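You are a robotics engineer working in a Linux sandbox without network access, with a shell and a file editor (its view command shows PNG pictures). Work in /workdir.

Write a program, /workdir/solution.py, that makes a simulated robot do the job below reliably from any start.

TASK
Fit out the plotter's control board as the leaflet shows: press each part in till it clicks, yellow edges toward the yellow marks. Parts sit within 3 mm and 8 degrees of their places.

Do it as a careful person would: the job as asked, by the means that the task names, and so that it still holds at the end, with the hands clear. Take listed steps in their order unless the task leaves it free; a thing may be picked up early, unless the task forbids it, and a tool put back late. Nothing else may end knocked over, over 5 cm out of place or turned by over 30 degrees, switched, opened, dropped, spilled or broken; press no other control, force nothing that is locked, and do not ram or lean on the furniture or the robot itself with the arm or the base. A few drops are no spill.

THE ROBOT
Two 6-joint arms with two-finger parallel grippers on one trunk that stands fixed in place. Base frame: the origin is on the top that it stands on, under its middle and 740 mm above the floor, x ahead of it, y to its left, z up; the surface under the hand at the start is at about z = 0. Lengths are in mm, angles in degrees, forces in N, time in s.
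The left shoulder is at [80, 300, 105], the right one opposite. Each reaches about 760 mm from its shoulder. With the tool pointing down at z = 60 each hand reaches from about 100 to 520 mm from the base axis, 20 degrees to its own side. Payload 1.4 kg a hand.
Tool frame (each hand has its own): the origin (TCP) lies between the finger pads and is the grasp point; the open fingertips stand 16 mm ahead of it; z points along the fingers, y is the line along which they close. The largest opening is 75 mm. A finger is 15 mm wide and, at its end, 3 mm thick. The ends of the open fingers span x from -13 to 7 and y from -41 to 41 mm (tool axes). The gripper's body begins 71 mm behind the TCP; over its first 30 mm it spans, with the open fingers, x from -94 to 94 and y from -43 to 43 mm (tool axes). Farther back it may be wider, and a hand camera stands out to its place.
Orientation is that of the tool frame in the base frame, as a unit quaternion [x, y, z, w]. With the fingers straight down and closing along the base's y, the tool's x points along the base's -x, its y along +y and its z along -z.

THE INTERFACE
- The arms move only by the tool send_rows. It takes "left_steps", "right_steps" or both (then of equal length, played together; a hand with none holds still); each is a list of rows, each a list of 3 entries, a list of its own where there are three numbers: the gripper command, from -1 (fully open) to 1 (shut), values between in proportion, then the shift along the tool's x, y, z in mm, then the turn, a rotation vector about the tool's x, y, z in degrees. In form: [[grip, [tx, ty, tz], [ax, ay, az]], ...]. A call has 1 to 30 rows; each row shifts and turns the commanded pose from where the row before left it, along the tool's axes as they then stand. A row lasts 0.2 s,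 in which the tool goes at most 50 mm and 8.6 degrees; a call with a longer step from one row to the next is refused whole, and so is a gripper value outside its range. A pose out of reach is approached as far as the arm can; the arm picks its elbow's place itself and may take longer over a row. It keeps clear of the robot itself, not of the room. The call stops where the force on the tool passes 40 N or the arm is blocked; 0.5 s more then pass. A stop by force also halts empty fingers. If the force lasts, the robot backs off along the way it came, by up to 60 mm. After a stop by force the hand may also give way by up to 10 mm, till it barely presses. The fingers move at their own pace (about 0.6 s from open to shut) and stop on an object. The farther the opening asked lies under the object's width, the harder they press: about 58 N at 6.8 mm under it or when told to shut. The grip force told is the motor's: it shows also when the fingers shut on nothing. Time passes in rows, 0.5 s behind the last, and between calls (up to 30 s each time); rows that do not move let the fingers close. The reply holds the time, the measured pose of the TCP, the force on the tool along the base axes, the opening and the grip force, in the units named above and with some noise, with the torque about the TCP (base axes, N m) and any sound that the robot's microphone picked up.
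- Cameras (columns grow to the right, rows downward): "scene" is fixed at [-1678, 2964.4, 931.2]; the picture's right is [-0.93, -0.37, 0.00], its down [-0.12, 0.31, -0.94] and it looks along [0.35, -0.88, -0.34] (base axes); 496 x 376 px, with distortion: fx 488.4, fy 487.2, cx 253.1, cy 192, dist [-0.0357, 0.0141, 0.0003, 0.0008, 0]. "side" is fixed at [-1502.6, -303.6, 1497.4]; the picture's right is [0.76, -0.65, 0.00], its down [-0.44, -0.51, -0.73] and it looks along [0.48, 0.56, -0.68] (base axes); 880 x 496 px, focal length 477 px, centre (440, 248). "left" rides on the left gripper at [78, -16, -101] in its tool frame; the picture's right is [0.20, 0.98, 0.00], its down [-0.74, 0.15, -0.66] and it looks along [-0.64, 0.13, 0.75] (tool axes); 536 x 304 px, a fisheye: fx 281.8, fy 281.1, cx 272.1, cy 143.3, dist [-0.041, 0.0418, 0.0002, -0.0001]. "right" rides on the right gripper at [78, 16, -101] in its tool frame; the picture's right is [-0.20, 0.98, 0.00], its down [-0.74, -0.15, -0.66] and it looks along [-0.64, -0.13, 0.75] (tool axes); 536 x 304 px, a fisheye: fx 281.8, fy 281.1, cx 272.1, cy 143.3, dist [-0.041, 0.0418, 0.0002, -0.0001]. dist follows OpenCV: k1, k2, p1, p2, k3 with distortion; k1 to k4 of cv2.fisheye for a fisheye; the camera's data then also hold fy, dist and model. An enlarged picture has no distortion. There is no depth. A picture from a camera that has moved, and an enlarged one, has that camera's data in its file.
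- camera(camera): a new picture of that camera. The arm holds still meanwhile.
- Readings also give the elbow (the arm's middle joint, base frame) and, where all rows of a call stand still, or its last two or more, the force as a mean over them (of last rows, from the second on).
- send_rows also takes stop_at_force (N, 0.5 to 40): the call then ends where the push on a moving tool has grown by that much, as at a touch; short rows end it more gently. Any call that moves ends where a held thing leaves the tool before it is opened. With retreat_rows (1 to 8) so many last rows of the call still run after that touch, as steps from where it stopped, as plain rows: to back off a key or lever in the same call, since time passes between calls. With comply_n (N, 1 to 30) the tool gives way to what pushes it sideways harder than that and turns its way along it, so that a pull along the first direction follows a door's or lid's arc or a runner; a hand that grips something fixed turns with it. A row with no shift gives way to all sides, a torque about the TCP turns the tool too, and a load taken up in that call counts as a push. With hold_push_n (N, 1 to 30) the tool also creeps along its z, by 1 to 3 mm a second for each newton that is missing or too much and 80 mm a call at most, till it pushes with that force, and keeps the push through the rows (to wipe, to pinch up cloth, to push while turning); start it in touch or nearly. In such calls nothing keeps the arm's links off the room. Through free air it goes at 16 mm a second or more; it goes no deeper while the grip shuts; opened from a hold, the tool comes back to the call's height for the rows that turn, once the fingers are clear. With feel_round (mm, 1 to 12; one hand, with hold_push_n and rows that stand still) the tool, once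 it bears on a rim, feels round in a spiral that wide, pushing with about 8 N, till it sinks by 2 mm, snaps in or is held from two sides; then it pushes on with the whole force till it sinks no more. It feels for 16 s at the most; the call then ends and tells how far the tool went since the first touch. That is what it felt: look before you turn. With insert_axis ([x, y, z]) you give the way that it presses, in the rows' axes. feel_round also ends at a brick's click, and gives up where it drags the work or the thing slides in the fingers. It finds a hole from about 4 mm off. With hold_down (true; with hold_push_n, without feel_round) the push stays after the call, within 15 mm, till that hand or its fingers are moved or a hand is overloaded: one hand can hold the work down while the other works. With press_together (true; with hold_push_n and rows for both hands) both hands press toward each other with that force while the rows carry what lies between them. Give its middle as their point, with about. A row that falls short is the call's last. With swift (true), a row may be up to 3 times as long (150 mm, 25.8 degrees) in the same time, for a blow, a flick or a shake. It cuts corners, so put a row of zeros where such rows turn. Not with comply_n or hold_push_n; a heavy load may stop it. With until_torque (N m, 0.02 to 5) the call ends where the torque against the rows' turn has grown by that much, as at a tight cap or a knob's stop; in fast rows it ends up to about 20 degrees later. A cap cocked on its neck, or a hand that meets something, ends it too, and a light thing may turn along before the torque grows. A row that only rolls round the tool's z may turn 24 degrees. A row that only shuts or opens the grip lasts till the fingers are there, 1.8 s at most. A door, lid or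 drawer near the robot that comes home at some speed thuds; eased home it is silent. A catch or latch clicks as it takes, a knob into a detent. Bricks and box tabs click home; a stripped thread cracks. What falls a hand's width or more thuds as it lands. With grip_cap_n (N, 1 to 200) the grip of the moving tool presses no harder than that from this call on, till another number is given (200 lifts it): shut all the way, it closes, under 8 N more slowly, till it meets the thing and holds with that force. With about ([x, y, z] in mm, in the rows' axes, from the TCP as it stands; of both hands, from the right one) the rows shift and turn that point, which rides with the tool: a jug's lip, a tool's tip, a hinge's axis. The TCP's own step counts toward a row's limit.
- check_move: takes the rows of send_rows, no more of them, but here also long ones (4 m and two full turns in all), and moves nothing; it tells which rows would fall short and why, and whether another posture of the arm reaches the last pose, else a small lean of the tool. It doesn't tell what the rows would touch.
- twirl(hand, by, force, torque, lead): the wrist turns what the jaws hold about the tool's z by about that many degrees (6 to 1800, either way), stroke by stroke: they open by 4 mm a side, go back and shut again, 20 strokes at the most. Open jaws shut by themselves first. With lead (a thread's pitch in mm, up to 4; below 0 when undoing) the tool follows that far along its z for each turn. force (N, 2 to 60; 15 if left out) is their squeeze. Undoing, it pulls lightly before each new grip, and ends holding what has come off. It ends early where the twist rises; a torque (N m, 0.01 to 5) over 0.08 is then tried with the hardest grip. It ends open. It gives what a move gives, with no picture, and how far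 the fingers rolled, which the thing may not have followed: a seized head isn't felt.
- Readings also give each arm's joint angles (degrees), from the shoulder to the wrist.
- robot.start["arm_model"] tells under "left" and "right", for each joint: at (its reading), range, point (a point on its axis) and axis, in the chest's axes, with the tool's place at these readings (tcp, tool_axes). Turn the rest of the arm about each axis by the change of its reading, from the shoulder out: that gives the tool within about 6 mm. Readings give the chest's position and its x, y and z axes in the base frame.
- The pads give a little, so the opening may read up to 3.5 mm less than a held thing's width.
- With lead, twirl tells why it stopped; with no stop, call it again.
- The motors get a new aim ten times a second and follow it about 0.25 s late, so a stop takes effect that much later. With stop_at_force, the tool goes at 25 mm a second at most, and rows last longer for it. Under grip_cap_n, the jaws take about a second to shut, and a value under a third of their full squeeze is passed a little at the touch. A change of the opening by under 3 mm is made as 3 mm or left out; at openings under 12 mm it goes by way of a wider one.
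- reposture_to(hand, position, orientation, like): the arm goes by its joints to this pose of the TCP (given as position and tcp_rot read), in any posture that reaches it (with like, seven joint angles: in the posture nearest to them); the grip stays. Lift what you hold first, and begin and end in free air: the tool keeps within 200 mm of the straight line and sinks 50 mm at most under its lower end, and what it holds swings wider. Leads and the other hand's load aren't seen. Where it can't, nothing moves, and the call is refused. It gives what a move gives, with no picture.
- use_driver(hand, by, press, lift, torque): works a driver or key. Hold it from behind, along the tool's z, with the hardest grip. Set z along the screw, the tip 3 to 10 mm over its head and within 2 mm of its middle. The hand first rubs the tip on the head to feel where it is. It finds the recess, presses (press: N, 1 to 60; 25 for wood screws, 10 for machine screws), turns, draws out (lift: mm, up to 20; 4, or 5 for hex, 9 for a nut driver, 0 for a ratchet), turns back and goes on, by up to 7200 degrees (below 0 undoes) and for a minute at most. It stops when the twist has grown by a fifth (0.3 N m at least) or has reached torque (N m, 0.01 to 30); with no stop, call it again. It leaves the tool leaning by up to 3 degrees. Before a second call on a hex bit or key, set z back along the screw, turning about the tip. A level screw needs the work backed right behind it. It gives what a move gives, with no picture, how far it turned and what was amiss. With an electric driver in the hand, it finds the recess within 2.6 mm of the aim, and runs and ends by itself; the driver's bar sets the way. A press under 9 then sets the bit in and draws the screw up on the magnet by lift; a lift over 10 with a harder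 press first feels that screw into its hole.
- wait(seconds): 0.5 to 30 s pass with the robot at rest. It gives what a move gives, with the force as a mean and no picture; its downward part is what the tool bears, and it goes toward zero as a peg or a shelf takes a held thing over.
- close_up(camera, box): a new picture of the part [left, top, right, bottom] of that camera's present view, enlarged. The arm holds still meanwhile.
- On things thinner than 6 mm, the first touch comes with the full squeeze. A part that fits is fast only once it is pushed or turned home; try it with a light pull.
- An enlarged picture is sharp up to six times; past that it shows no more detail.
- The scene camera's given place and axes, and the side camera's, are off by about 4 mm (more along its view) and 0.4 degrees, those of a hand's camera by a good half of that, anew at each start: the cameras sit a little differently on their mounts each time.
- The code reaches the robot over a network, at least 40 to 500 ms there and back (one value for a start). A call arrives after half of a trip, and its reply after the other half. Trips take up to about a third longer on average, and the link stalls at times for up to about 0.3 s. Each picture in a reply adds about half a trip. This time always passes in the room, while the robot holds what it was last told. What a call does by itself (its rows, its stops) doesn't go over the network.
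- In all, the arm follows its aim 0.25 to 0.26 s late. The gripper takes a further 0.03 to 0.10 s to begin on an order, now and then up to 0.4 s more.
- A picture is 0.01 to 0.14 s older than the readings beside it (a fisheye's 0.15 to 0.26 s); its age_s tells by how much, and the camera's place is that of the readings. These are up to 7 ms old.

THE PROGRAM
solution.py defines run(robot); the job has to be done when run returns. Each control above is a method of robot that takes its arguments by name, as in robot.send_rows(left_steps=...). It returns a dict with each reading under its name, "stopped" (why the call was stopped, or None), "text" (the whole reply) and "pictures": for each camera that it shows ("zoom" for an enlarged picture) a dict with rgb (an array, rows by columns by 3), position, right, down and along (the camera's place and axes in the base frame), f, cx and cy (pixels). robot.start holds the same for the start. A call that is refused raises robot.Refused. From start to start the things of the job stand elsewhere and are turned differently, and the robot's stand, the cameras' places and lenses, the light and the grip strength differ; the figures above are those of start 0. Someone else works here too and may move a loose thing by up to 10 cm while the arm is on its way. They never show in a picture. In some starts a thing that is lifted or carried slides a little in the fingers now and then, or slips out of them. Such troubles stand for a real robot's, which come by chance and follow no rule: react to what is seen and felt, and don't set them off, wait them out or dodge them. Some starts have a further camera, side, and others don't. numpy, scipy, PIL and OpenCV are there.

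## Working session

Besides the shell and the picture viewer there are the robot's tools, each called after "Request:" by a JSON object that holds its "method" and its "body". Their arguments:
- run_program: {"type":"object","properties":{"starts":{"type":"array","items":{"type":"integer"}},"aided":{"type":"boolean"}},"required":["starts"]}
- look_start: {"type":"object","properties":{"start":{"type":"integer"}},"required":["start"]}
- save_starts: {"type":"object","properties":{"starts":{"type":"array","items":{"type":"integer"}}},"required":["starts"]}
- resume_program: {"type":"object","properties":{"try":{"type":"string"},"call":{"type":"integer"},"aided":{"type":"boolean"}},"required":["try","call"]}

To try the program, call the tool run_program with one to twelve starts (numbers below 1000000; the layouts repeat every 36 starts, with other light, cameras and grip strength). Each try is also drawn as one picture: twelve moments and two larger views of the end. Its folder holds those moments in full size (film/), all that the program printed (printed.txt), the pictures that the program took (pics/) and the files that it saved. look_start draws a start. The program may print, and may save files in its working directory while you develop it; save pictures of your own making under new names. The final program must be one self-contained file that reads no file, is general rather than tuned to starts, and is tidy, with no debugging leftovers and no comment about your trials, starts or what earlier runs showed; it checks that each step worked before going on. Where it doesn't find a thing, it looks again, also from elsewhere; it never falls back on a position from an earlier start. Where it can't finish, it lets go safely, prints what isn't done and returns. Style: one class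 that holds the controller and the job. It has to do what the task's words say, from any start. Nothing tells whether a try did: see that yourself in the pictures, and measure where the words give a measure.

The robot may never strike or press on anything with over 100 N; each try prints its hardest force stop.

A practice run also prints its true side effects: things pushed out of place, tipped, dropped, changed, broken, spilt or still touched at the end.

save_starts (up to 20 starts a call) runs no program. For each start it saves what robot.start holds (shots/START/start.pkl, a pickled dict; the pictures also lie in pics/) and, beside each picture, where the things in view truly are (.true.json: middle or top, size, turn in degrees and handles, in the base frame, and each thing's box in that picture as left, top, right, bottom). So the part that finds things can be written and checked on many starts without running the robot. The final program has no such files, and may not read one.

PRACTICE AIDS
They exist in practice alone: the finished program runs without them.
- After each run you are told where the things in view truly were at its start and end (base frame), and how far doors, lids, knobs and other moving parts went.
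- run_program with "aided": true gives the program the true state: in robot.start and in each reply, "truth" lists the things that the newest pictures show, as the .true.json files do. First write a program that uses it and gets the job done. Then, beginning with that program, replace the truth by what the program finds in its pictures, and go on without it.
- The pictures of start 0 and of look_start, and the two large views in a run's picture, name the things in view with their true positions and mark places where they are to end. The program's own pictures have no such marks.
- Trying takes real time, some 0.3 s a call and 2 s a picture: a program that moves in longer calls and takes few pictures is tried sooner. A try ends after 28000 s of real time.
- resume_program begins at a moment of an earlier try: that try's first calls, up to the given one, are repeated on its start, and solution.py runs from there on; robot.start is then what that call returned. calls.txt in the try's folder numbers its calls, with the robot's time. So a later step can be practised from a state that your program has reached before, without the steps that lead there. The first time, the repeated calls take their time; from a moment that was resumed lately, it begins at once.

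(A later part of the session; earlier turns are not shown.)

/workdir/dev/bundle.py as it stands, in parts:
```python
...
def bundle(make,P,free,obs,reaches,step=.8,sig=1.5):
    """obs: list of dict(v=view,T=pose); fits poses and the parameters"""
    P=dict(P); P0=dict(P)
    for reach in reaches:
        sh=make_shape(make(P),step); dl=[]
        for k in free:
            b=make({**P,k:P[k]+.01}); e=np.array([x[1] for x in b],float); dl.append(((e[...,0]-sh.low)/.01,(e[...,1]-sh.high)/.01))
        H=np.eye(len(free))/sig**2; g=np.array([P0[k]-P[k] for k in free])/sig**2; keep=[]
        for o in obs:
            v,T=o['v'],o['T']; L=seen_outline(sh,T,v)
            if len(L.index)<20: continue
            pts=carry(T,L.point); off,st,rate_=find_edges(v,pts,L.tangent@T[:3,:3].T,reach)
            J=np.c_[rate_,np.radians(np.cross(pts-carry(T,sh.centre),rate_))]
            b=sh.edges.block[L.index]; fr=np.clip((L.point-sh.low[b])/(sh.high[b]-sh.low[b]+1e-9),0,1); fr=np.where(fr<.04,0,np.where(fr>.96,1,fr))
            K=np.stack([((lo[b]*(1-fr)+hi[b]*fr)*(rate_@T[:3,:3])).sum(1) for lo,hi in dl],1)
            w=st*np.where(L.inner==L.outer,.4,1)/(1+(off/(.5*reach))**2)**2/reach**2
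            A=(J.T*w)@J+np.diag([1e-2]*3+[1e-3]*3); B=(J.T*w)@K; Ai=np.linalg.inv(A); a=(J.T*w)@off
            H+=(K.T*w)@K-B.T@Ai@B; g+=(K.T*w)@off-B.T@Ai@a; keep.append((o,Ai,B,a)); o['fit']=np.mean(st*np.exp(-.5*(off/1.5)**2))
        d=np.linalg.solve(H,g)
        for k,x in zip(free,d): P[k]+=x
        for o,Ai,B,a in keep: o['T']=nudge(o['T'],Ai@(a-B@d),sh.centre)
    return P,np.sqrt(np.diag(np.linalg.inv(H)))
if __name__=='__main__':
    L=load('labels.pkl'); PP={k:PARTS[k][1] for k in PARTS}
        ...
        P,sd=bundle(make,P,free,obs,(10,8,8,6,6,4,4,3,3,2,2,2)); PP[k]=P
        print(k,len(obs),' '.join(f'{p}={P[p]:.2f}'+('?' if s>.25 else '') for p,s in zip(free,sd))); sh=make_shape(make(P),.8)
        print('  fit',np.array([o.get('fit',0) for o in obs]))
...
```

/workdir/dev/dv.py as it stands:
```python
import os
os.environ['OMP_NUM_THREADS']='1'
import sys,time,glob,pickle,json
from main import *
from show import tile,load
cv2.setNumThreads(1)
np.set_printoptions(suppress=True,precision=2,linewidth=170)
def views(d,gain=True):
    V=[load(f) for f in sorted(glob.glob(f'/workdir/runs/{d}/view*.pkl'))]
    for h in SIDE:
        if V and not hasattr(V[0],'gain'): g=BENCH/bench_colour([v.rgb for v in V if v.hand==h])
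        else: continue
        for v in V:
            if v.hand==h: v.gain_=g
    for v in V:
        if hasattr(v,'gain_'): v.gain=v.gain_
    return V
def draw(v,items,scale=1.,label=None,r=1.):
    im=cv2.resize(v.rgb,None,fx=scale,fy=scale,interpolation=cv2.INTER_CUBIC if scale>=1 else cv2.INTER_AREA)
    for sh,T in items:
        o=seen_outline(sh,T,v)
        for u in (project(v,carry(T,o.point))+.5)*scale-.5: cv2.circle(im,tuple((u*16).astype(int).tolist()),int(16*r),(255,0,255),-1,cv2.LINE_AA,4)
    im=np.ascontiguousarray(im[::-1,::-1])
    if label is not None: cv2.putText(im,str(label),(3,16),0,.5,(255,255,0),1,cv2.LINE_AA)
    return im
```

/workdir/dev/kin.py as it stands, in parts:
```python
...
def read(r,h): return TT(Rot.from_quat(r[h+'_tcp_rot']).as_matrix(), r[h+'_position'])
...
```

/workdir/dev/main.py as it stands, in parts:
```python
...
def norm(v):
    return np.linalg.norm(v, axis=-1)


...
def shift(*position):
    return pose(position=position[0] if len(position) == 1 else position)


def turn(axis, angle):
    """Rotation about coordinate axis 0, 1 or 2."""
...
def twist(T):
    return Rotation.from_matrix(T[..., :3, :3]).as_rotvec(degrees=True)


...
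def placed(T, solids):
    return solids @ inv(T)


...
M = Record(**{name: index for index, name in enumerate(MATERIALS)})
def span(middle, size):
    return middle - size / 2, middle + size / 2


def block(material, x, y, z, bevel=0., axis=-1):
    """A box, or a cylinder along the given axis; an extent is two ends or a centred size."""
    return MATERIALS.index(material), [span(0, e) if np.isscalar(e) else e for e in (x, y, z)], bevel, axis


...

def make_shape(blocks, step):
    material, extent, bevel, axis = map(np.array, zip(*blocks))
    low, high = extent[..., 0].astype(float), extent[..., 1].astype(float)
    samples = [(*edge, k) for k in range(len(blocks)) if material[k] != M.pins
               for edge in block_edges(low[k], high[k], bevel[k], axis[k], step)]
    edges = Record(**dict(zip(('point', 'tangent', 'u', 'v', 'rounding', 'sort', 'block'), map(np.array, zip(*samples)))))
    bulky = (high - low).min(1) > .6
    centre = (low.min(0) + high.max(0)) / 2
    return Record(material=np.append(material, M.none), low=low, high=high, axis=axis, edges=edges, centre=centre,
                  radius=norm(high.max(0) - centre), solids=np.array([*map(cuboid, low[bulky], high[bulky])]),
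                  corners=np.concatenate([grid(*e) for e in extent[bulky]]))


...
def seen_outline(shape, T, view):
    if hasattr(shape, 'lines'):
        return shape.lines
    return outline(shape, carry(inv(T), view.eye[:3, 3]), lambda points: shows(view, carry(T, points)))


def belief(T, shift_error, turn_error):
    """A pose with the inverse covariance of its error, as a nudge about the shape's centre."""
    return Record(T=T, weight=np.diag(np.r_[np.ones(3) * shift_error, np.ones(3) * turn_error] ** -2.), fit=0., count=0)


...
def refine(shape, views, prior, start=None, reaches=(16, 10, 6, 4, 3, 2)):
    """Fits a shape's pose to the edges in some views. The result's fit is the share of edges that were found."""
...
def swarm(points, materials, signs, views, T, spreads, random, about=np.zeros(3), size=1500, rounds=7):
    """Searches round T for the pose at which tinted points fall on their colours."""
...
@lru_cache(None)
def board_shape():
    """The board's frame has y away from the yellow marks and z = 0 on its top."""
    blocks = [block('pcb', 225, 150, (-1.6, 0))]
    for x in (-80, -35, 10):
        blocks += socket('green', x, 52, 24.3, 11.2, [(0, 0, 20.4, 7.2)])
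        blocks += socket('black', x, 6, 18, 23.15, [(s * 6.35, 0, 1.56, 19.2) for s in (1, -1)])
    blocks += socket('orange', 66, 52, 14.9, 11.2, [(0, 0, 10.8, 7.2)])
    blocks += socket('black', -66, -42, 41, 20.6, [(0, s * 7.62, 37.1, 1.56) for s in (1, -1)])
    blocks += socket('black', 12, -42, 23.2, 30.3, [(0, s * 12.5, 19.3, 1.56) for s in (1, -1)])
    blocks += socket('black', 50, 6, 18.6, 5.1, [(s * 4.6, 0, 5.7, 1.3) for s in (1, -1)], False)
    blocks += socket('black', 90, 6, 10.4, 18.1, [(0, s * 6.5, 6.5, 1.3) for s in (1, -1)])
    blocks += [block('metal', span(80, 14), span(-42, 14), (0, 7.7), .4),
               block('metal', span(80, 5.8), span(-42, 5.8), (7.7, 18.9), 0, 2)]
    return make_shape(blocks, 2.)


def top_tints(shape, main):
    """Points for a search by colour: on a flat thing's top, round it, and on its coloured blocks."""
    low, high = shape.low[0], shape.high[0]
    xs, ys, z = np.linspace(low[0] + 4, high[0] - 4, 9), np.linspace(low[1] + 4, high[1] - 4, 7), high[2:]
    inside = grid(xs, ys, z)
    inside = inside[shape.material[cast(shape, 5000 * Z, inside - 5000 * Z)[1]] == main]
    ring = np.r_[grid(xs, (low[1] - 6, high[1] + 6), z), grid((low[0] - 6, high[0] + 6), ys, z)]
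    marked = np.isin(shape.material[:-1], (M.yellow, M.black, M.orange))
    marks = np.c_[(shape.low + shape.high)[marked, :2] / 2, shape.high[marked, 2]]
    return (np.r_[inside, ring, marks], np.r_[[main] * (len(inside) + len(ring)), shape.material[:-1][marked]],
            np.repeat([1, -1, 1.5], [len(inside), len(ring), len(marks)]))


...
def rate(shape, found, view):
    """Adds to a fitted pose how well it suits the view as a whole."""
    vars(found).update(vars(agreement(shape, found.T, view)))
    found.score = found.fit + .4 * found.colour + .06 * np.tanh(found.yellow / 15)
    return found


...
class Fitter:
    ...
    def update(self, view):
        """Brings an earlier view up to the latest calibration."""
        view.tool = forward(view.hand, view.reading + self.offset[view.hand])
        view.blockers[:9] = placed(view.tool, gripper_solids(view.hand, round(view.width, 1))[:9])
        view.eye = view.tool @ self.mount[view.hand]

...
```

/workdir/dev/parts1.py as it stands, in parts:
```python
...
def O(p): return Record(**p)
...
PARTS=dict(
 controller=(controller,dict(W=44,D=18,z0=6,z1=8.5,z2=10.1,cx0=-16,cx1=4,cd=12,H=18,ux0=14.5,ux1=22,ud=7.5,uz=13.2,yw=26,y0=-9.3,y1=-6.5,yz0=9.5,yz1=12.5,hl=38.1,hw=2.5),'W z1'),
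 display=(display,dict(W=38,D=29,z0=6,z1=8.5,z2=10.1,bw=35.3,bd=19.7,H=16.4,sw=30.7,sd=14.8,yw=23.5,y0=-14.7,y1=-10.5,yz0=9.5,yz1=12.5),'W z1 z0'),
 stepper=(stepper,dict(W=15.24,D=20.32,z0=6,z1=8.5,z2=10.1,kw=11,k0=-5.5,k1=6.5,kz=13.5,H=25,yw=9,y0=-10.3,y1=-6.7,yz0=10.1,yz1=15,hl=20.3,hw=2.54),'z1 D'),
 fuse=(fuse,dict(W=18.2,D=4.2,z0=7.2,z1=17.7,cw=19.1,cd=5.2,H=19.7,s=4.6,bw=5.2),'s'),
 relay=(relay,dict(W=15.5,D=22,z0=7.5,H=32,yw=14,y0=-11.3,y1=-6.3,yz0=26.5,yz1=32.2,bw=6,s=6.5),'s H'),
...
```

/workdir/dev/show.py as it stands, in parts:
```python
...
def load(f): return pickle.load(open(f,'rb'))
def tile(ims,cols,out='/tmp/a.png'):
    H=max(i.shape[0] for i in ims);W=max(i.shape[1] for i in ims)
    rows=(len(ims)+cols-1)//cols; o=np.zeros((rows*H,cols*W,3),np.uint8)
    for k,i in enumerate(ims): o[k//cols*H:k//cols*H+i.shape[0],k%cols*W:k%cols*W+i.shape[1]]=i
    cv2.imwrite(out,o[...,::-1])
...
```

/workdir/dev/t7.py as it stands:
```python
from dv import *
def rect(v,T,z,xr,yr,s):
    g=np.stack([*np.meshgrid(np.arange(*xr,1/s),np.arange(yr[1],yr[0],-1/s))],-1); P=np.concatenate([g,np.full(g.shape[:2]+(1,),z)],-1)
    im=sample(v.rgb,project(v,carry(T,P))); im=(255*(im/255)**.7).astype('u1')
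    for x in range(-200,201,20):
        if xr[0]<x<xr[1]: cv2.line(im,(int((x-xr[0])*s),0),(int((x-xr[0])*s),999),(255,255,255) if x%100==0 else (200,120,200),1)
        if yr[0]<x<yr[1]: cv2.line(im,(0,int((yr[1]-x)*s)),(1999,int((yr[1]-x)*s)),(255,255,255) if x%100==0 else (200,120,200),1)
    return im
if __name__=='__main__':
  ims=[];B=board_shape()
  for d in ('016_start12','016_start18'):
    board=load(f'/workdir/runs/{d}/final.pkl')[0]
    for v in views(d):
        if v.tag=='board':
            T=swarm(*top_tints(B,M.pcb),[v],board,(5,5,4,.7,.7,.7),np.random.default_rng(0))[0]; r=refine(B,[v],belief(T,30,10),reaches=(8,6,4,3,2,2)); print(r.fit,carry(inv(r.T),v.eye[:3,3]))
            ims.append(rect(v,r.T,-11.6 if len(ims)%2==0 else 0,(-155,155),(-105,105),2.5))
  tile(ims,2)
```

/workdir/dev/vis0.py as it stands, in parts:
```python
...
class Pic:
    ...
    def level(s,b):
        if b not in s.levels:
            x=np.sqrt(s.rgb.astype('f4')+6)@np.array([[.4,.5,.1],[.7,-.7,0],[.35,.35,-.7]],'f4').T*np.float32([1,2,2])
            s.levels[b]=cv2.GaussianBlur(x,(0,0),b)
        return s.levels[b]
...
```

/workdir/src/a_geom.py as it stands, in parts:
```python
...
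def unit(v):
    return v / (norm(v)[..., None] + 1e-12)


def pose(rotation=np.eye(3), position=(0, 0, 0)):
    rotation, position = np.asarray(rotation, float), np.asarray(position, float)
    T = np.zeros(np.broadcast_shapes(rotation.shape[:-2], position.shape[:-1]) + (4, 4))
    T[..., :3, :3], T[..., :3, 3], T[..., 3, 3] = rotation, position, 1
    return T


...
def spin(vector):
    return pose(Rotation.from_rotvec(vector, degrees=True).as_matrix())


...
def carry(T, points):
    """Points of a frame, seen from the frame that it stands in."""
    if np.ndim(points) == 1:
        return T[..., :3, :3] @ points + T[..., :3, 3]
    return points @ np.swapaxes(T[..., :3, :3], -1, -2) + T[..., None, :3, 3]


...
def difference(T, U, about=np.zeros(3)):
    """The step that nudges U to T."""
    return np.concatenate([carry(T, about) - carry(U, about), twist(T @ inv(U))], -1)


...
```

View /tmp/a.png

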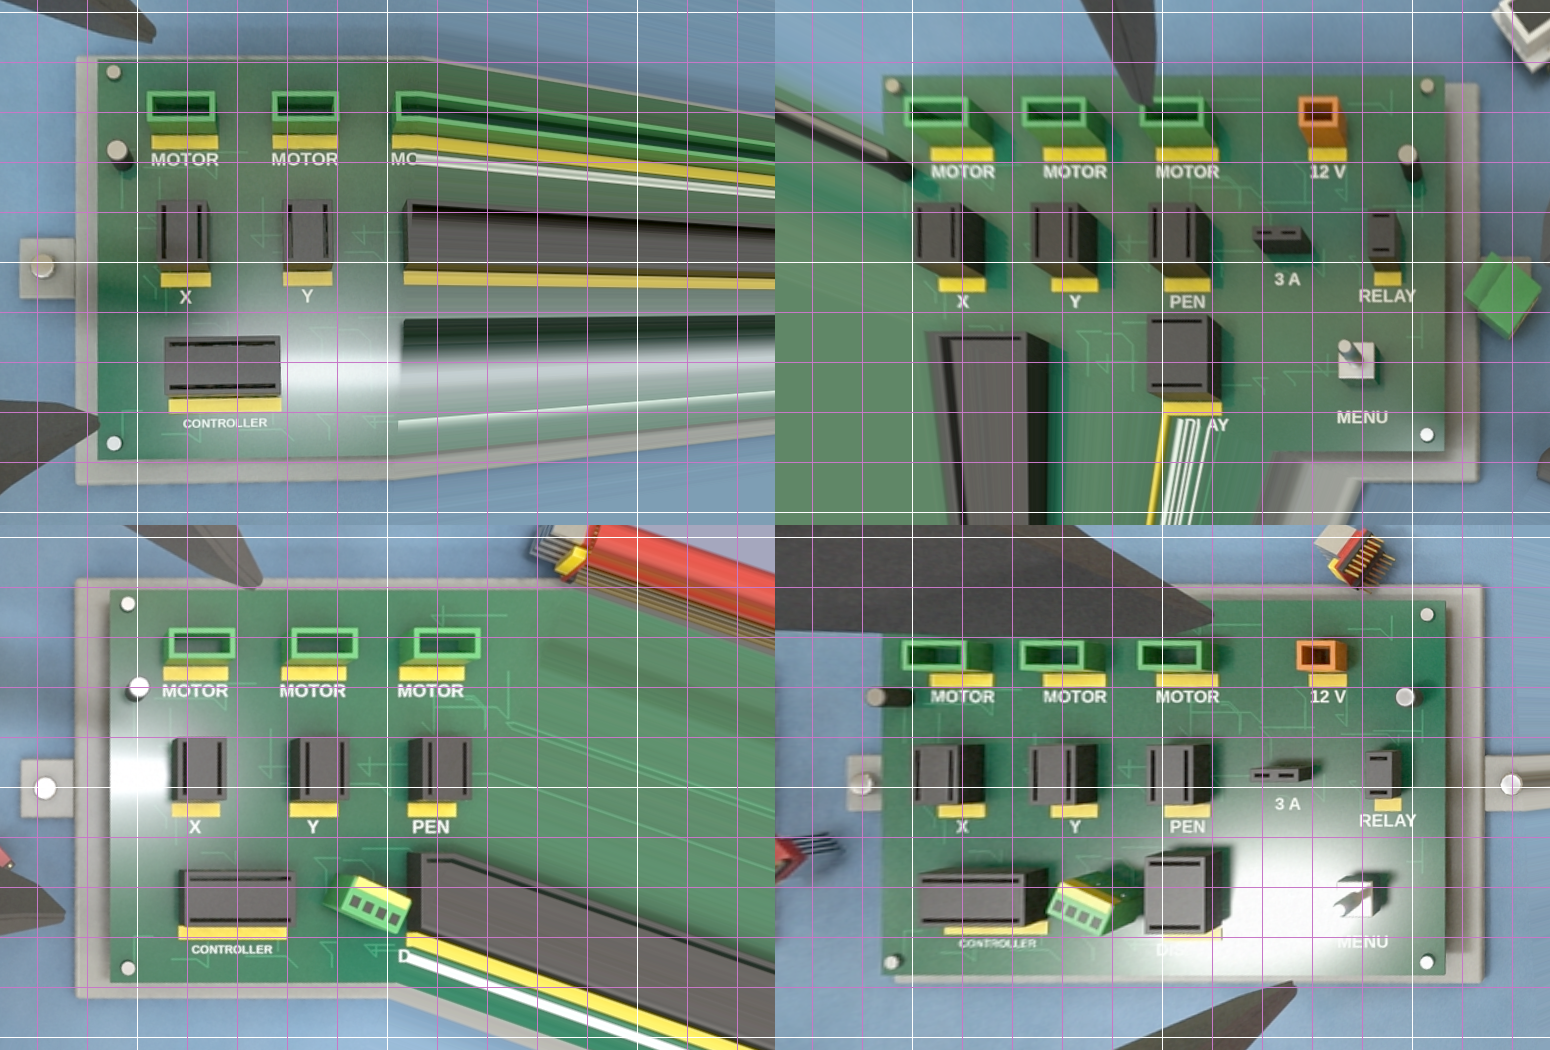

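```bash
cd /workdir/dev && cat >> dv.py <<'E'
def views16(d):
    V=views(d)
    for v in V:
        v.eye=shift(0,0,6)@v.eye; v.tool=shift(0,0,6)@v.tool; v.blockers=placed(shift(0,0,6),v.blockers)
    return V
D16=[os.path.basename(os.path.dirname(f)) for f in sorted(glob.glob('/workdir/runs/016_*/final.pkl'))]
E
cat > fitb3.py <<'E'
from bundle import *
import main
src=open('/workdir/src/e_things.py').read(); 
def base():
    ns=dict(vars(main)); ns['make_shape']=lambda b,s:b; exec(src[src.index('def board_shape'):src.index('def top_tints')],ns); return ns['board_shape']()
B0=base()
def make(p):
    p=O(p); return B0+[block('grey',p.W,p.D,(-16.6,p.z),.8),block('grey',p.tw,p.td,(-16.6,p.tz),.3)]+[block('metal',span(s*p.sx,p.sd),p.sd,(p.tz,p.sz),.4,2) for s in (1,-1)]+[block('black',span(x,p.cd),span(y,p.cd),(0,p.cz),0,2) for x,y in ((p.x1,p.y1),(p.x2,p.y2))]+[block('metal',span(s*p.kx,p.kd),span(t*p.ky,p.kd),(0,p.kz),0,2) for s in (1,-1) for t in (1,-1)]
P=dict(W=248,D=168,z=-11.6,tw=292,td=24,tz=-13.6,sx=136,sd=9,sz=-11,cd=8,cz=11,x1=-104,y1=36,x2=101,y2=36,kx=106.5,ky=69,kd=5.5,kz=2)
obs=[];B=board_shape()
for d in D16:
    board=shift(0,0,6)@load(f'/workdir/runs/{d}/final.pkl')[0]
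    for v in views16(d):
        if v.tag=='board' or v.tag=='calib' and v.n in (4,5,6,8,9):
            T=swarm(*top_tints(B,M.pcb),[v],board,(9,9,4,.7,.7,2),np.random.default_rng(0))[0]; r=refine(B,[v],belief(T,30,10),reaches=(8,6,4,3,2,2))
            if r.fit>.7: obs.append(dict(v=v,T=r.T,d=d))
P,sd=bundle(make,P,list(P),obs,(8,6,5,4,3,3,2,2),1.5,3); print(len(obs),' '.join(f'{p}={P[p]:.2f}'+('?' if s>.25 else '') for p,s in zip(P,sd)))
sh=make_shape(make(P),1.5); pickle.dump(obs,open('boardobs.pkl','wb'))
tile([draw(o['v'],[(sh,o['T'])],1.,r=.5) for o in obs[3::len(obs)//3][:3]],3)
E
python3 fitb3.py
cat > t8.py <<'E'
from t7 import *
H=make_shape([block('pink',176,120,(0,5),.5)],2.); ims=[]; obs=[]
for d in D16:
    for v in views16(d):
        if v.tag=='holder':
            t=v.thing if v.thing and 'holder' in v.thing['name'] else None
            th=[t for t in load(f'/workdir/runs/{d}/final.pkl')[3] if 'holder' in t['name']]; t=min(th,key=lambda t:norm(np.subtract(t['centre'],v.target)))
            T=swarm(*top_tints(H,M.pink),[v],shift(*t['centre'][:2],0)@turn(2,t['yaw']),(9,9,2,.3,.3,2),np.random.default_rng(0))[0]; r=refine(H,[v],belief(T,6,1),reaches=(10,8,6,4,3,2,2))
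            print(d,v.n,'%.2f'%r.fit,r.T[:3,3],twist(r.T),t['centre'],t['yaw']); obs.append(dict(v=v,T=r.T,d=d))
            ims.append(rect(v,r.T,15,(-95,95),(-65,65),2))
pickle.dump(obs,open('holderobs.pkl','wb')); tile(ims[:12],4,'/tmp/b.png')
E
python3 t8.py
```

```text
45 W=250.07 D=169.88 z=-13.53 tw=293.81 td=23.56 tz=-14.69 sx=137.18 sd=7.88 sz=-11.34 cd=6.86 cz=8.97 x1=-103.01 y1=36.03 x2=100.11 y2=36.02 kx=106.09 ky=69.11 kd=4.37 kz=2.06
016_start11 14 0.94 [349.47 293.97  -4.45] [  -0.63    0.94 -113.85] [357.0, 287.0, 8.0] -114.0
016_start11 28 0.93 [ 315.93 -238.42   -3.32] [ -0.64   0.29 -89.15] [315.0, -240.0, 8.0] -90.0
016_start12 18 0.81 [200.48 422.35  -1.43] [  -0.03    0.7  -104.06] [209.0, 410.0, 8.0] -107.0
016_start12 37 0.87 [ 364.83 -150.34   -3.33] [ -1.56   0.79 -83.75] [350.0, -163.0, 8.0] -87.0
016_start13 14 0.96 [264.08 351.39  -1.28] [  0.06  -0.23 -90.08] [265.0, 350.0, 8.0] -90.0
016_start13 38 0.93 [ 320.71 -175.22   -2.15] [ -0.74   0.35 -84.95] [322.0, -175.0, 8.0] -85.0
016_start14 15 0.88 [285.39 232.43  -0.9 ] [ -0.97   0.68 -84.08] [278.0, 235.0, 8.0] -84.0
016_start14 35 0.98 [ 294.48 -393.07   -2.06] [  -0.48   -0.3  -102.4 ] [289.0, -387.0, 8.0] -102.0
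016_start15 14 0.95 [200.12 401.53  -6.41] [  2.61   1.39 -89.16] [211.0, 387.0, 8.0] -90.0
016_start15 26 0.92 [ 301.9  -145.03  -10.38] [ -0.41   1.24 -85.08] [294.0, -144.0, 8.0] -87.0
016_start17 20 0.90 [300.95 256.14  -1.73] [ -0.34   0.4  -88.07] [315.0, 250.0, 8.0] -90.0
016_start17 31 0.97 [ 314.38 -284.56   -4.84] [ -1.18  -0.44 -88.08] [315.0, -290.0, 8.0] -90.0
016_start18 14 0.92 [315.43 201.36  -4.27] [  2.01  -1.64 -90.94] [315.0, 200.0, 8.0] -90.0
016_start18 26 0.97 [ 307.83 -343.98   -3.1 ] [ -0.38  -0.16 -90.52] [315.0, -340.0, 8.0] -90.0
```

View /tmp/b.png

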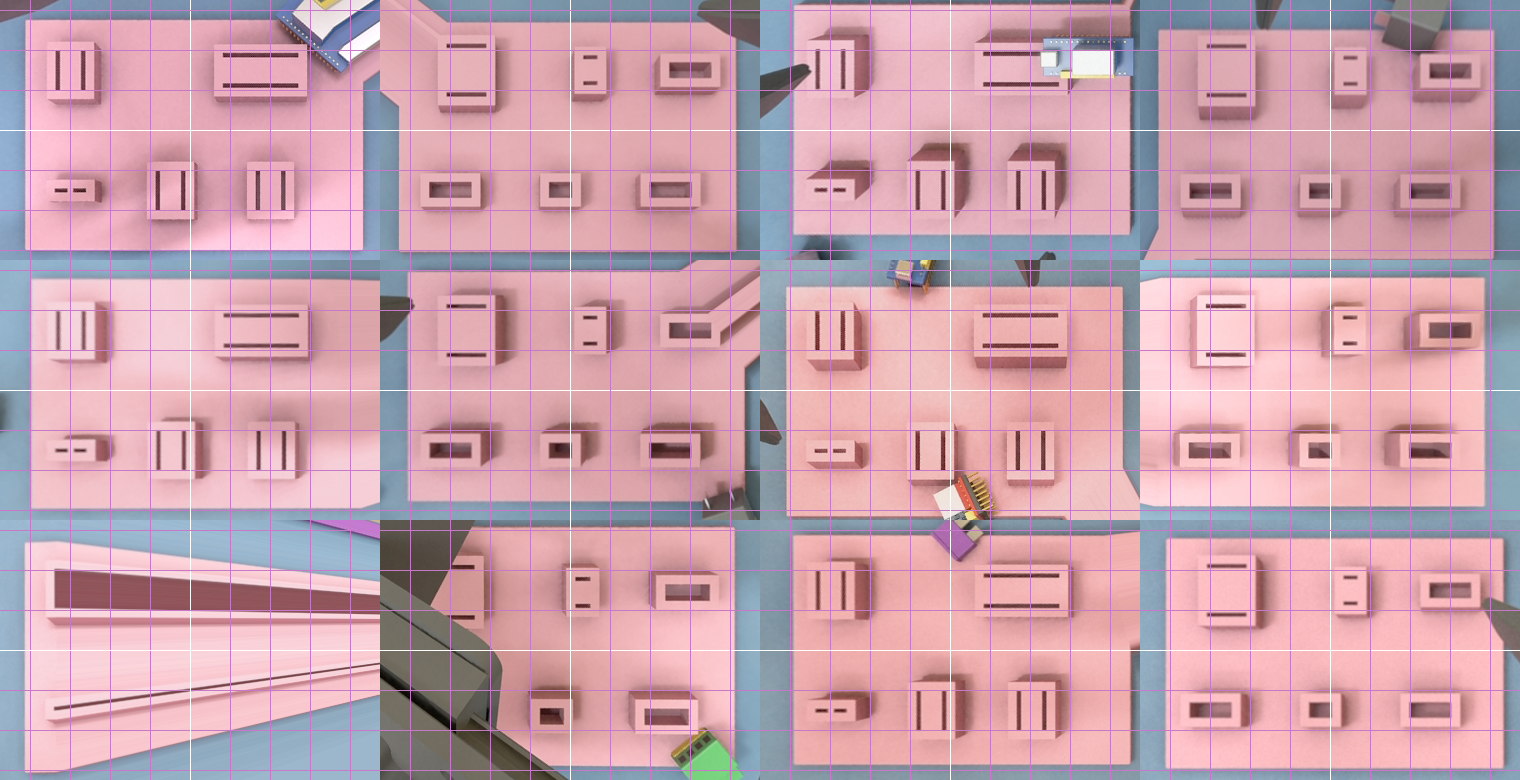

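```bash
cd /workdir/dev && cat > t8.py <<'E'
from bundle import *
ims=[]
L=make_shape([block('white',420,297,(-.4,0))],6.)
for d in D16:
    t=[t for t in load(f'/workdir/runs/{d}/final.pkl')[3] if 'leaflet' in t['name']][0]
    T=shift(*t['centre'][:2],0)@turn(2,t['yaw'])@shift(0,-96,0)@turn(0,63)@shift(0,148.5,0)
    best=sorted(((len(seen_outline(L,T,v).index),v.n,v) for v in views16(d) if v.tag=='survey' or v.n in(3,7)),key=lambda x:-x[0])
    ims+=[draw(v,[(L,T)],.95,f'{d[-2:]}/{n}') for c,n,v in best[:2]]; print(t)
tile(ims[:12],3)
E
python3 t8.py
```

```text
Traceback (most recent call last):
  File "/workdir/dev/t8.py", line 3, in <module>
    L=make_shape([block('white',420,297,(-.4,0))],6.)
  File "/workdir/dev/main.py", line 324, in make_shape
    corners=np.concatenate([grid(*e) for e in extent[bulky]]))
            ~~~~~~~~~~~~~~^^^^^^^^^^^^^^^^^^^^^^^^^^^^^^^^^^^
ValueError: need at least one array to concatenate
```

View /tmp/a.png

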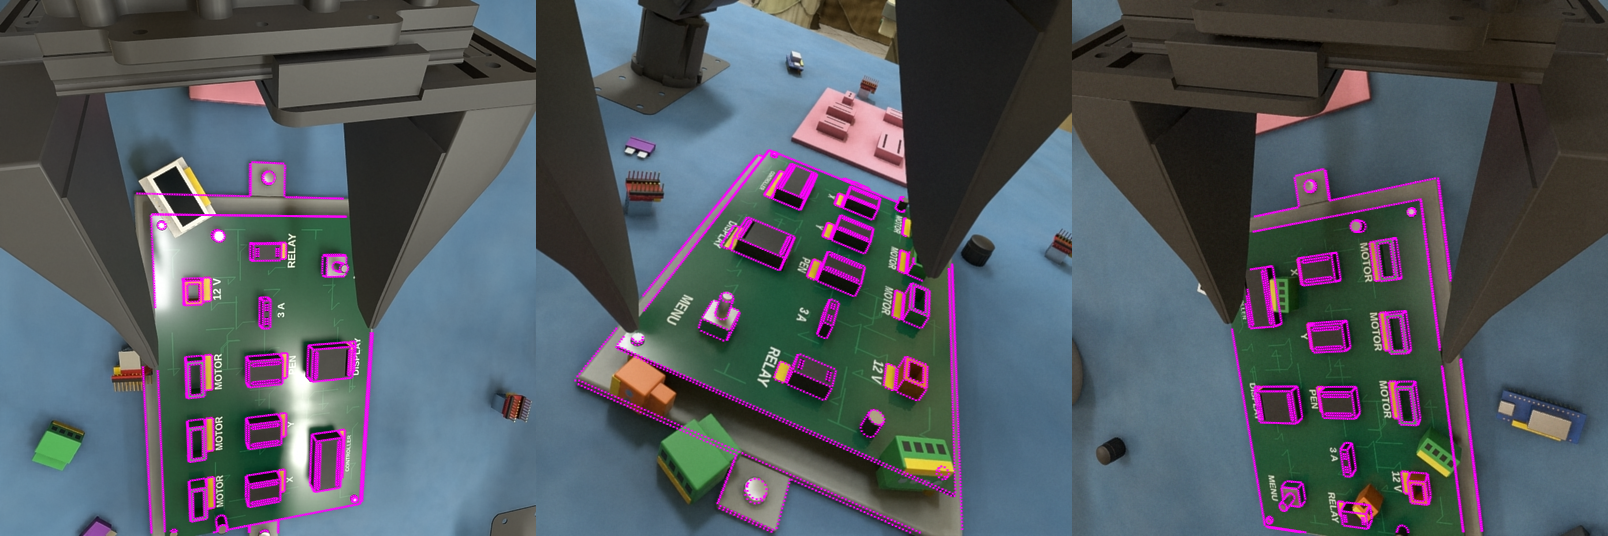

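```bash
cd /workdir/dev && sed -i 's/(-.4,0)/(-1,0)/' t8.py && python3 t8.py
```

```text
{'name': 'leaflet', 'centre': [656.0, 10.0, 133.0], 'size': [420.0, 193.0, 265.0], 'yaw': -88.0, 'tilt': 0, 'foot_top_z': [0.0, 265.0]}
{'name': 'leaflet', 'centre': [651.0, 119.0, 133.0], 'size': [420.0, 193.0, 265.0], 'yaw': -94.0, 'tilt': 0, 'foot_top_z': [0.0, 265.0]}
{'name': 'leaflet', 'centre': [590.0, -18.0, 133.0], 'size': [420.0, 193.0, 265.0], 'yaw': -95.0, 'tilt': 0, 'foot_top_z': [0.0, 265.0]}
{'name': 'leaflet', 'centre': [607.0, -142.0, 133.0], 'size': [420.0, 193.0, 265.0], 'yaw': -87.0, 'tilt': 0, 'foot_top_z': [0.0, 265.0]}
{'name': 'leaflet', 'centre': [621.0, 81.0, 133.0], 'size': [420.0, 193.0, 265.0], 'yaw': -102.0, 'tilt': 0, 'foot_top_z': [0.0, 265.0]}
{'name': 'leaflet', 'centre': [639.0, -115.0, 133.0], 'size': [420.0, 193.0, 265.0], 'yaw': -85.0, 'tilt': 0, 'foot_top_z': [0.0, 265.0]}
{'name': 'leaflet', 'centre': [647.0, -195.0, 133.0], 'size': [420.0, 193.0, 265.0], 'yaw': -94.0, 'tilt': 0, 'foot_top_z': [0.0, 265.0]}
```

View /tmp/a.png

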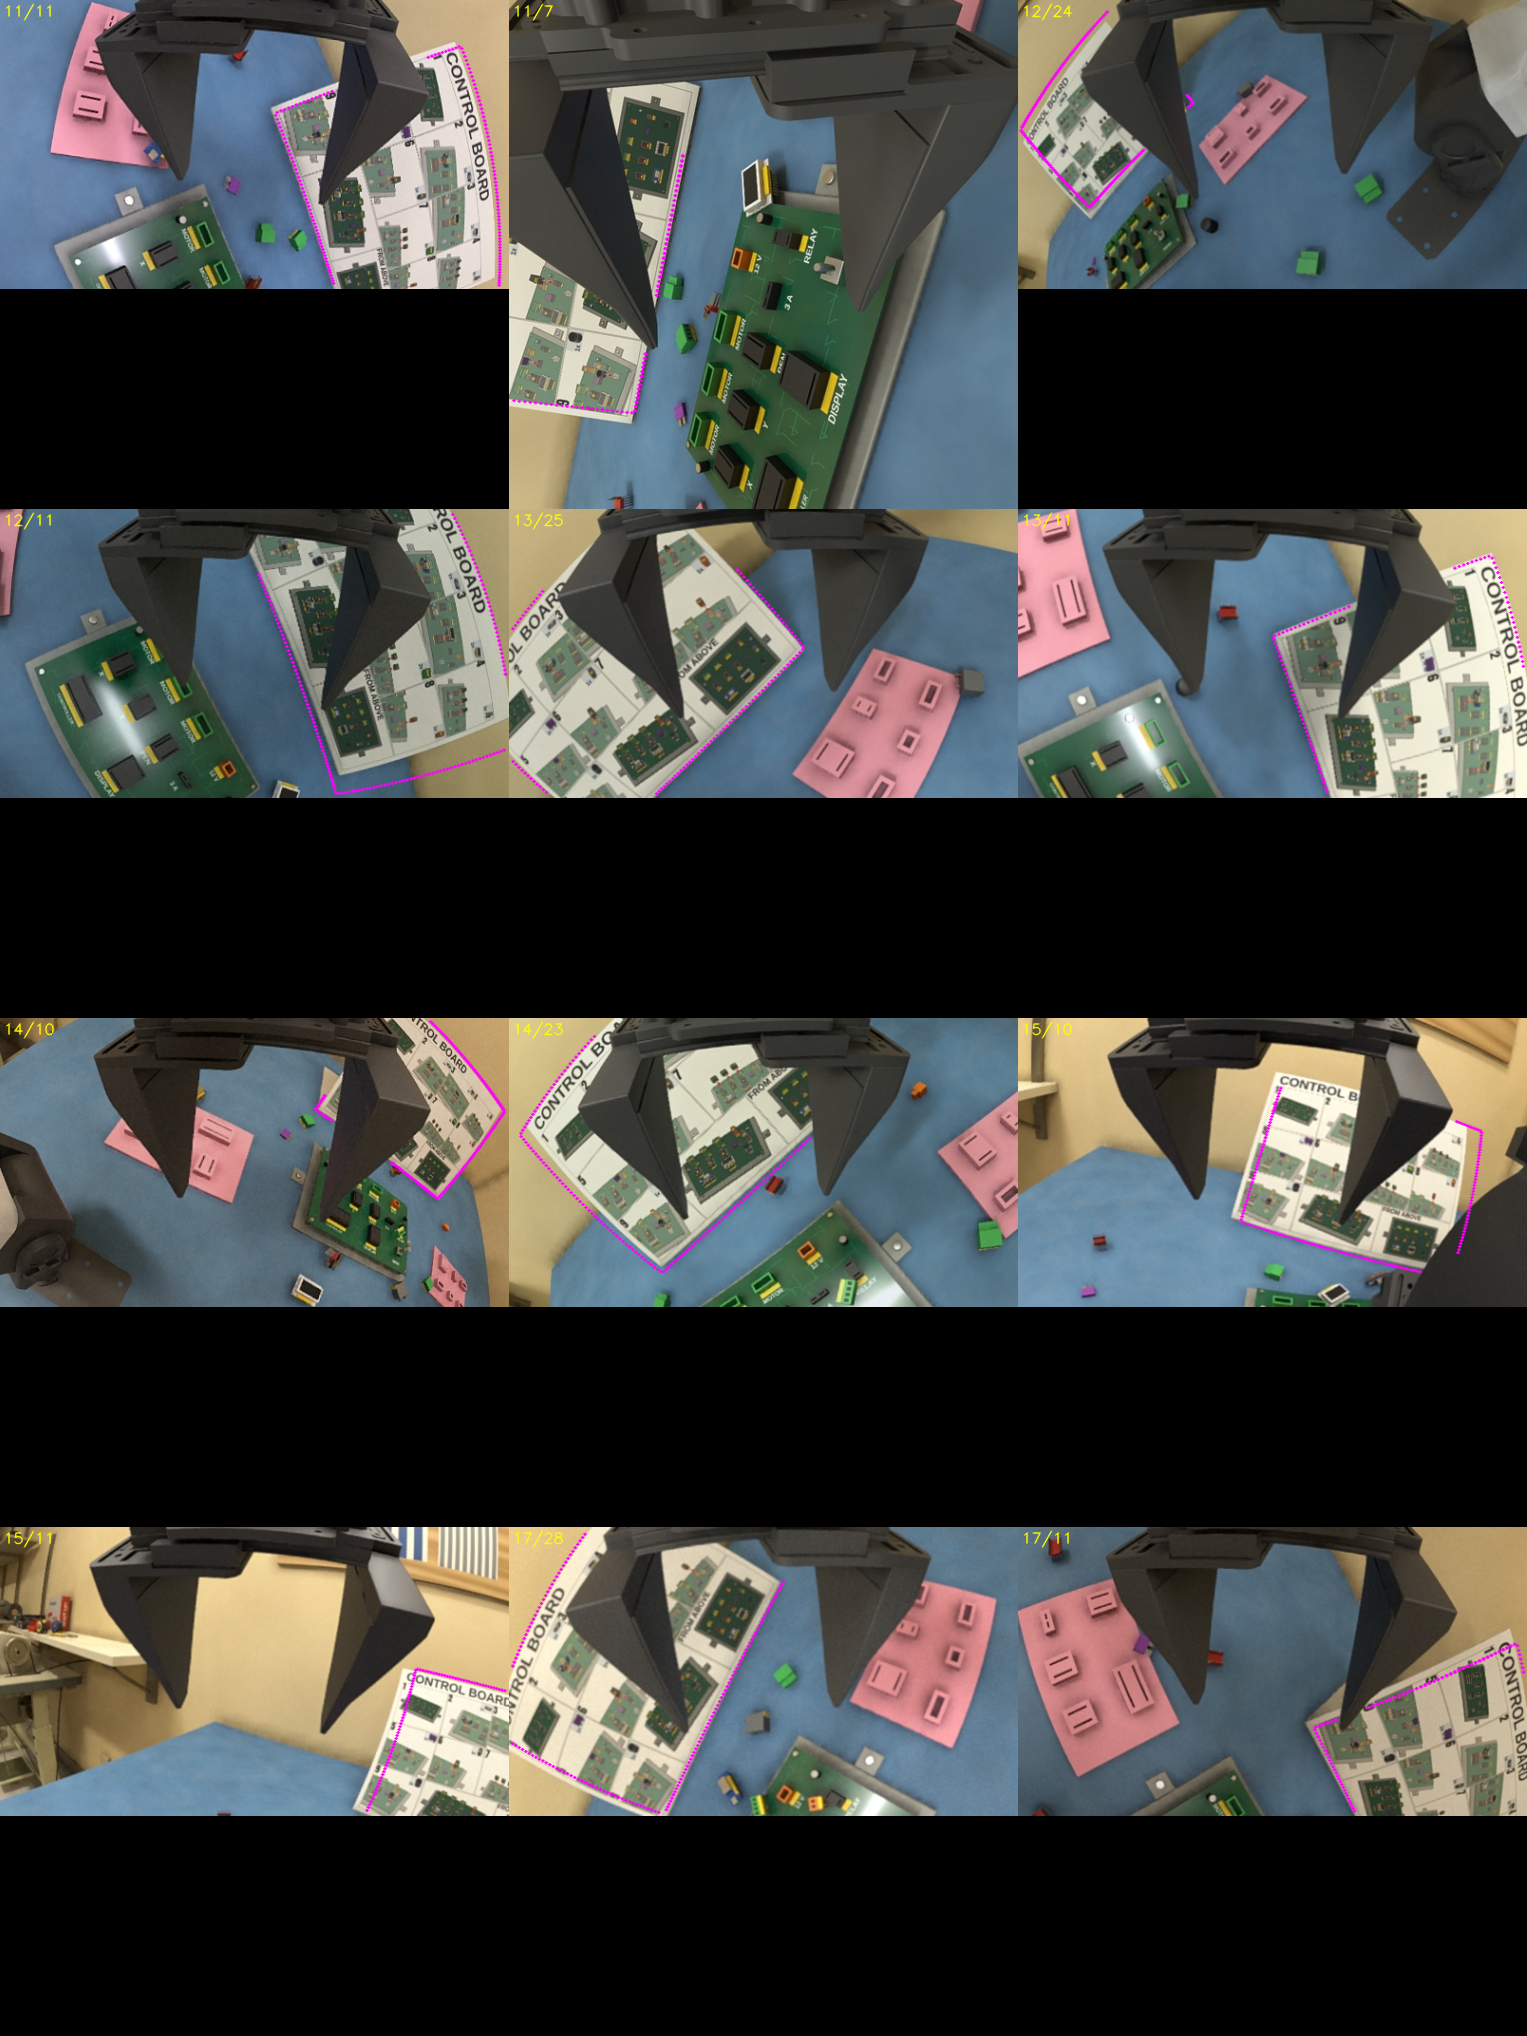

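```bash
cd /workdir/dev && python3 - <<'E'
s=open('bundle.py').read()
s=s.replace("B=(J.T*w)@K; Ai=np.linalg.inv(A); a=(J.T*w)@off\n","B=(J.T*w)@K; a=(J.T*w)@off\n            if 'prior' in o: A=A+o['prior'].weight; a=a+o['prior'].weight@difference(o['prior'].T,T,sh.centre)\n            Ai=np.linalg.inv(A)\n")
s=s[:s.index("if __name__")]+'''def level(T):
    k=np.abs(T[2,:3]).argmax(); a=T[:3,k]*np.sign(T[2,k]); c=np.cross(a,Z); return pose(spin(unit(c)*np.degrees(np.arcsin(norm(c))))[:3,:3]@T[:3,:3],T[:3,3])
def load16(x):
    v=load(f"{x['d']}/view{x['n']:03d}.pkl"); return v
if __name__=='__main__':
    L=load('labels.pkl'); PP={k:PARTS[k][1] for k in PARTS}
    PP['controller'].update(D=18,z0=6,z2=10.1,cx0=-16.2,cx1=4,cd=11.5,H=18,ux0=14.6,ux1=22.1,ud=7.5,uz=13.1,yw=27,y0=-9.3,y1=-6.1,yz0=10,yz1=12.4,hl=38.1,hw=2.5)
    PP['display'].update(z2=10.1,H=16.4,yz0=10,yz1=12.5)
    for k in sys.argv[1:] or PARTS:
        make,P,fixed=PARTS[k]; sh=part_shape(k); obs=[]
        for x in L:
            if x['k']!=k: continue
            v=load16(x); T=x['r'].T; t=x['t']; o=dict(v=v,T=T,x=x)
            if k=='controller' and t['tilt']<20:
                c=np.array(t['centre'])+np.median([y['err'] for y in L if y['d']==x['d'] and y['r'].score>.9],0)
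                rs=[]
                for dx,dy,a in itertools.product((-4,0,4),(-4,0,4),(0,180)):
                    U=shift(c+(dx,dy,0))@turn(2,t['yaw']+a)@shift(-sh.centre); rs.append(rate(sh,refine(sh,[v],belief(U,4,.5+t['tilt'])),v))
                x['r']=max(rs,key=lambda r:r.score); o['T']=T=x['r'].T
            if t['tilt'] in (0,90,180): o['prior']=belief(level(T),50,np.array([.4,.4,50]))
            if x['r'].fit>.55 and x['r'].colour>0: obs.append(o)
        free=[p for p in P if p not in fixed.split()]
        P,sd=bundle(make,P,free,obs,(6,6,4,4,3,3,2,2,2),sig=.6); PP[k]=P
        print(k,len(obs),' '.join(f'{p}={P[p]:.2f}'+('?' if s>.25 else '') for p,s in zip(free,sd))); sh=make_shape(make(P),.8)
        print('  fit',np.array([o.get('fit',0) for o in obs]))
        print('  z err',np.array([carry(o['T'],sh.centre)[2]+6-o['x']['t']['centre'][2] for o in obs]).round(1))
        for o in obs: o['x']['r'].T=o['T']; o['x']['r'].fit=o['fit']
    pickle.dump(PP,open('P.pkl','wb')); pickle.dump(L,open('labels2.pkl','wb'))
    part_shape.cache_clear(); ims=[]
    for k in PARTS: PARTS[k][1].update(PP[k])
    for k in ('controller','display'): ims+=[draw(load16(x),[(part_shape(k),x['r'].T)],.7,r=.6) for x in L if x['k']==k and x['tag']=='near'][:4]
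    tile(ims,4)
'''
open('bundle.py','w').write(s)
E
python3 bundle.py
```

```text
controller 1 D=17.75? z0=6.22 z2=10.31 cx0=-16.22? cx1=4.00? cd=11.54? H=18.00? ux0=14.60? ux1=22.10? ud=7.50? uz=13.10? yw=27.00? y0=-9.30? y1=-6.10? yz0=10.00? yz1=12.40? hl=38.09? hw=2.61?
  fit [0.89]
  z err [5.7]
display 11 D=29.00 z2=9.78 bw=35.66 bd=19.86 H=16.52 sw=30.97 sd=15.04 yw=23.96 y0=-14.83 y1=-10.04 yz0=9.75 yz1=11.92
  fit [0.76 0.74 0.75 0.14 0.87 0.71 0.54 0.73 0.74 0.84 0.83]
  z err [ 0.3 -2.4 -4.2 -9.7  1.8  1.7 11.6  2.1  0.5  0.9 -1.7]
stepper 22 W=15.26 z0=6.23 z2=10.29 kw=10.54 k0=-4.50 k1=7.86 kz=13.79 H=25.36 yw=9.01 y0=-10.13 y1=-5.66 yz0=10.17 yz1=15.06 hl=20.33 hw=2.68
  fit [0.77 0.64 0.53 0.61 0.7  0.75 0.78 0.49 0.8  0.6  0.7  0.71 0.69 0.7  0.73 0.24 0.69 0.74 0.48 0.69 0.67 0.79]
  z err [-4.5  3.1 -7.8 -2.4 -0.5 -0.7  2.4  8.5  1.5  2.6 -2.8 -3.1 -1.8 -2.8 -3.7  5.2 -0.4 -1.7 12.2 -1.9  4.6 -0.1]
fuse 3 W=18.41 D=3.90 z0=6.34 z1=17.50? cw=18.64? cd=5.38? H=19.11 bw=5.41
  fit [0.86 0.91 0.82]
  z err [1.1 4.9 3.6]
relay 8 W=15.69 D=22.20 z0=6.96 yw=14.99 y0=-11.18 y1=-6.14 yz0=25.66 yz1=32.21 bw=6.18
  fit [0.45 0.38 0.7  0.35 0.73 0.62 0.71 0.68]
  z err [-4.5 18.2 -3.  -4.7 -4.  -3.3 -3.6 -1.9]
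motor 29 D=12.62 z0=7.90 H=23.60 nw=19.66 nd=6.32 yw=20.33 y0=-6.82 y1=-2.72 yz0=19.63 yz1=23.74 hs=4.99 hw=3.26 hd=4.02 hy=1.90 sr=3.46 sz=14.49
  fit [0.84 0.86 0.67 0.88 0.78 0.6  0.69 0.9  0.75 0.73 0.67 0.82 0.67 0.31 0.74 0.81 0.95 0.87 0.79 0.81 0.82 0.75 0.69 0.8  0.67 0.73 0.68 0.71 0.72]
  z err [ -1.5  -2.2   1.2   2.3  -0.5   6.6   6.1   2.1   0.7  -0.2   3.    0.4  -6.3 -17.6   0.3   4.8   3.4   1.7   0.7   4.7  -2.5  -1.2  -1.5   3.6   1.6   5.8   2.9   3.6
   0.4]
power 7 W=12.66 D=12.99 z0=7.94 nw=9.96 nd=6.84 yw=10.87 y0=-6.69 y1=-2.66 yz0=19.65 yz1=23.99 hs=5.02 hw=3.10 hd=3.94 hy=1.99 sr=3.27 sz=14.86
  fit [0.75 0.79 0.79 0.74 0.84 0.72 0.29]
  z err [  0.3   4.3   2.4   1.4  -0.7   0.6 -19.1]
knob 8 H=17.29
  fit [0.72 0.67 0.61 0.77 0.72 0.71 0.6  0.58]
  z err [ 0.4  2.9  0.8 -0.   1.3  2.2  5.2  0.2]
```

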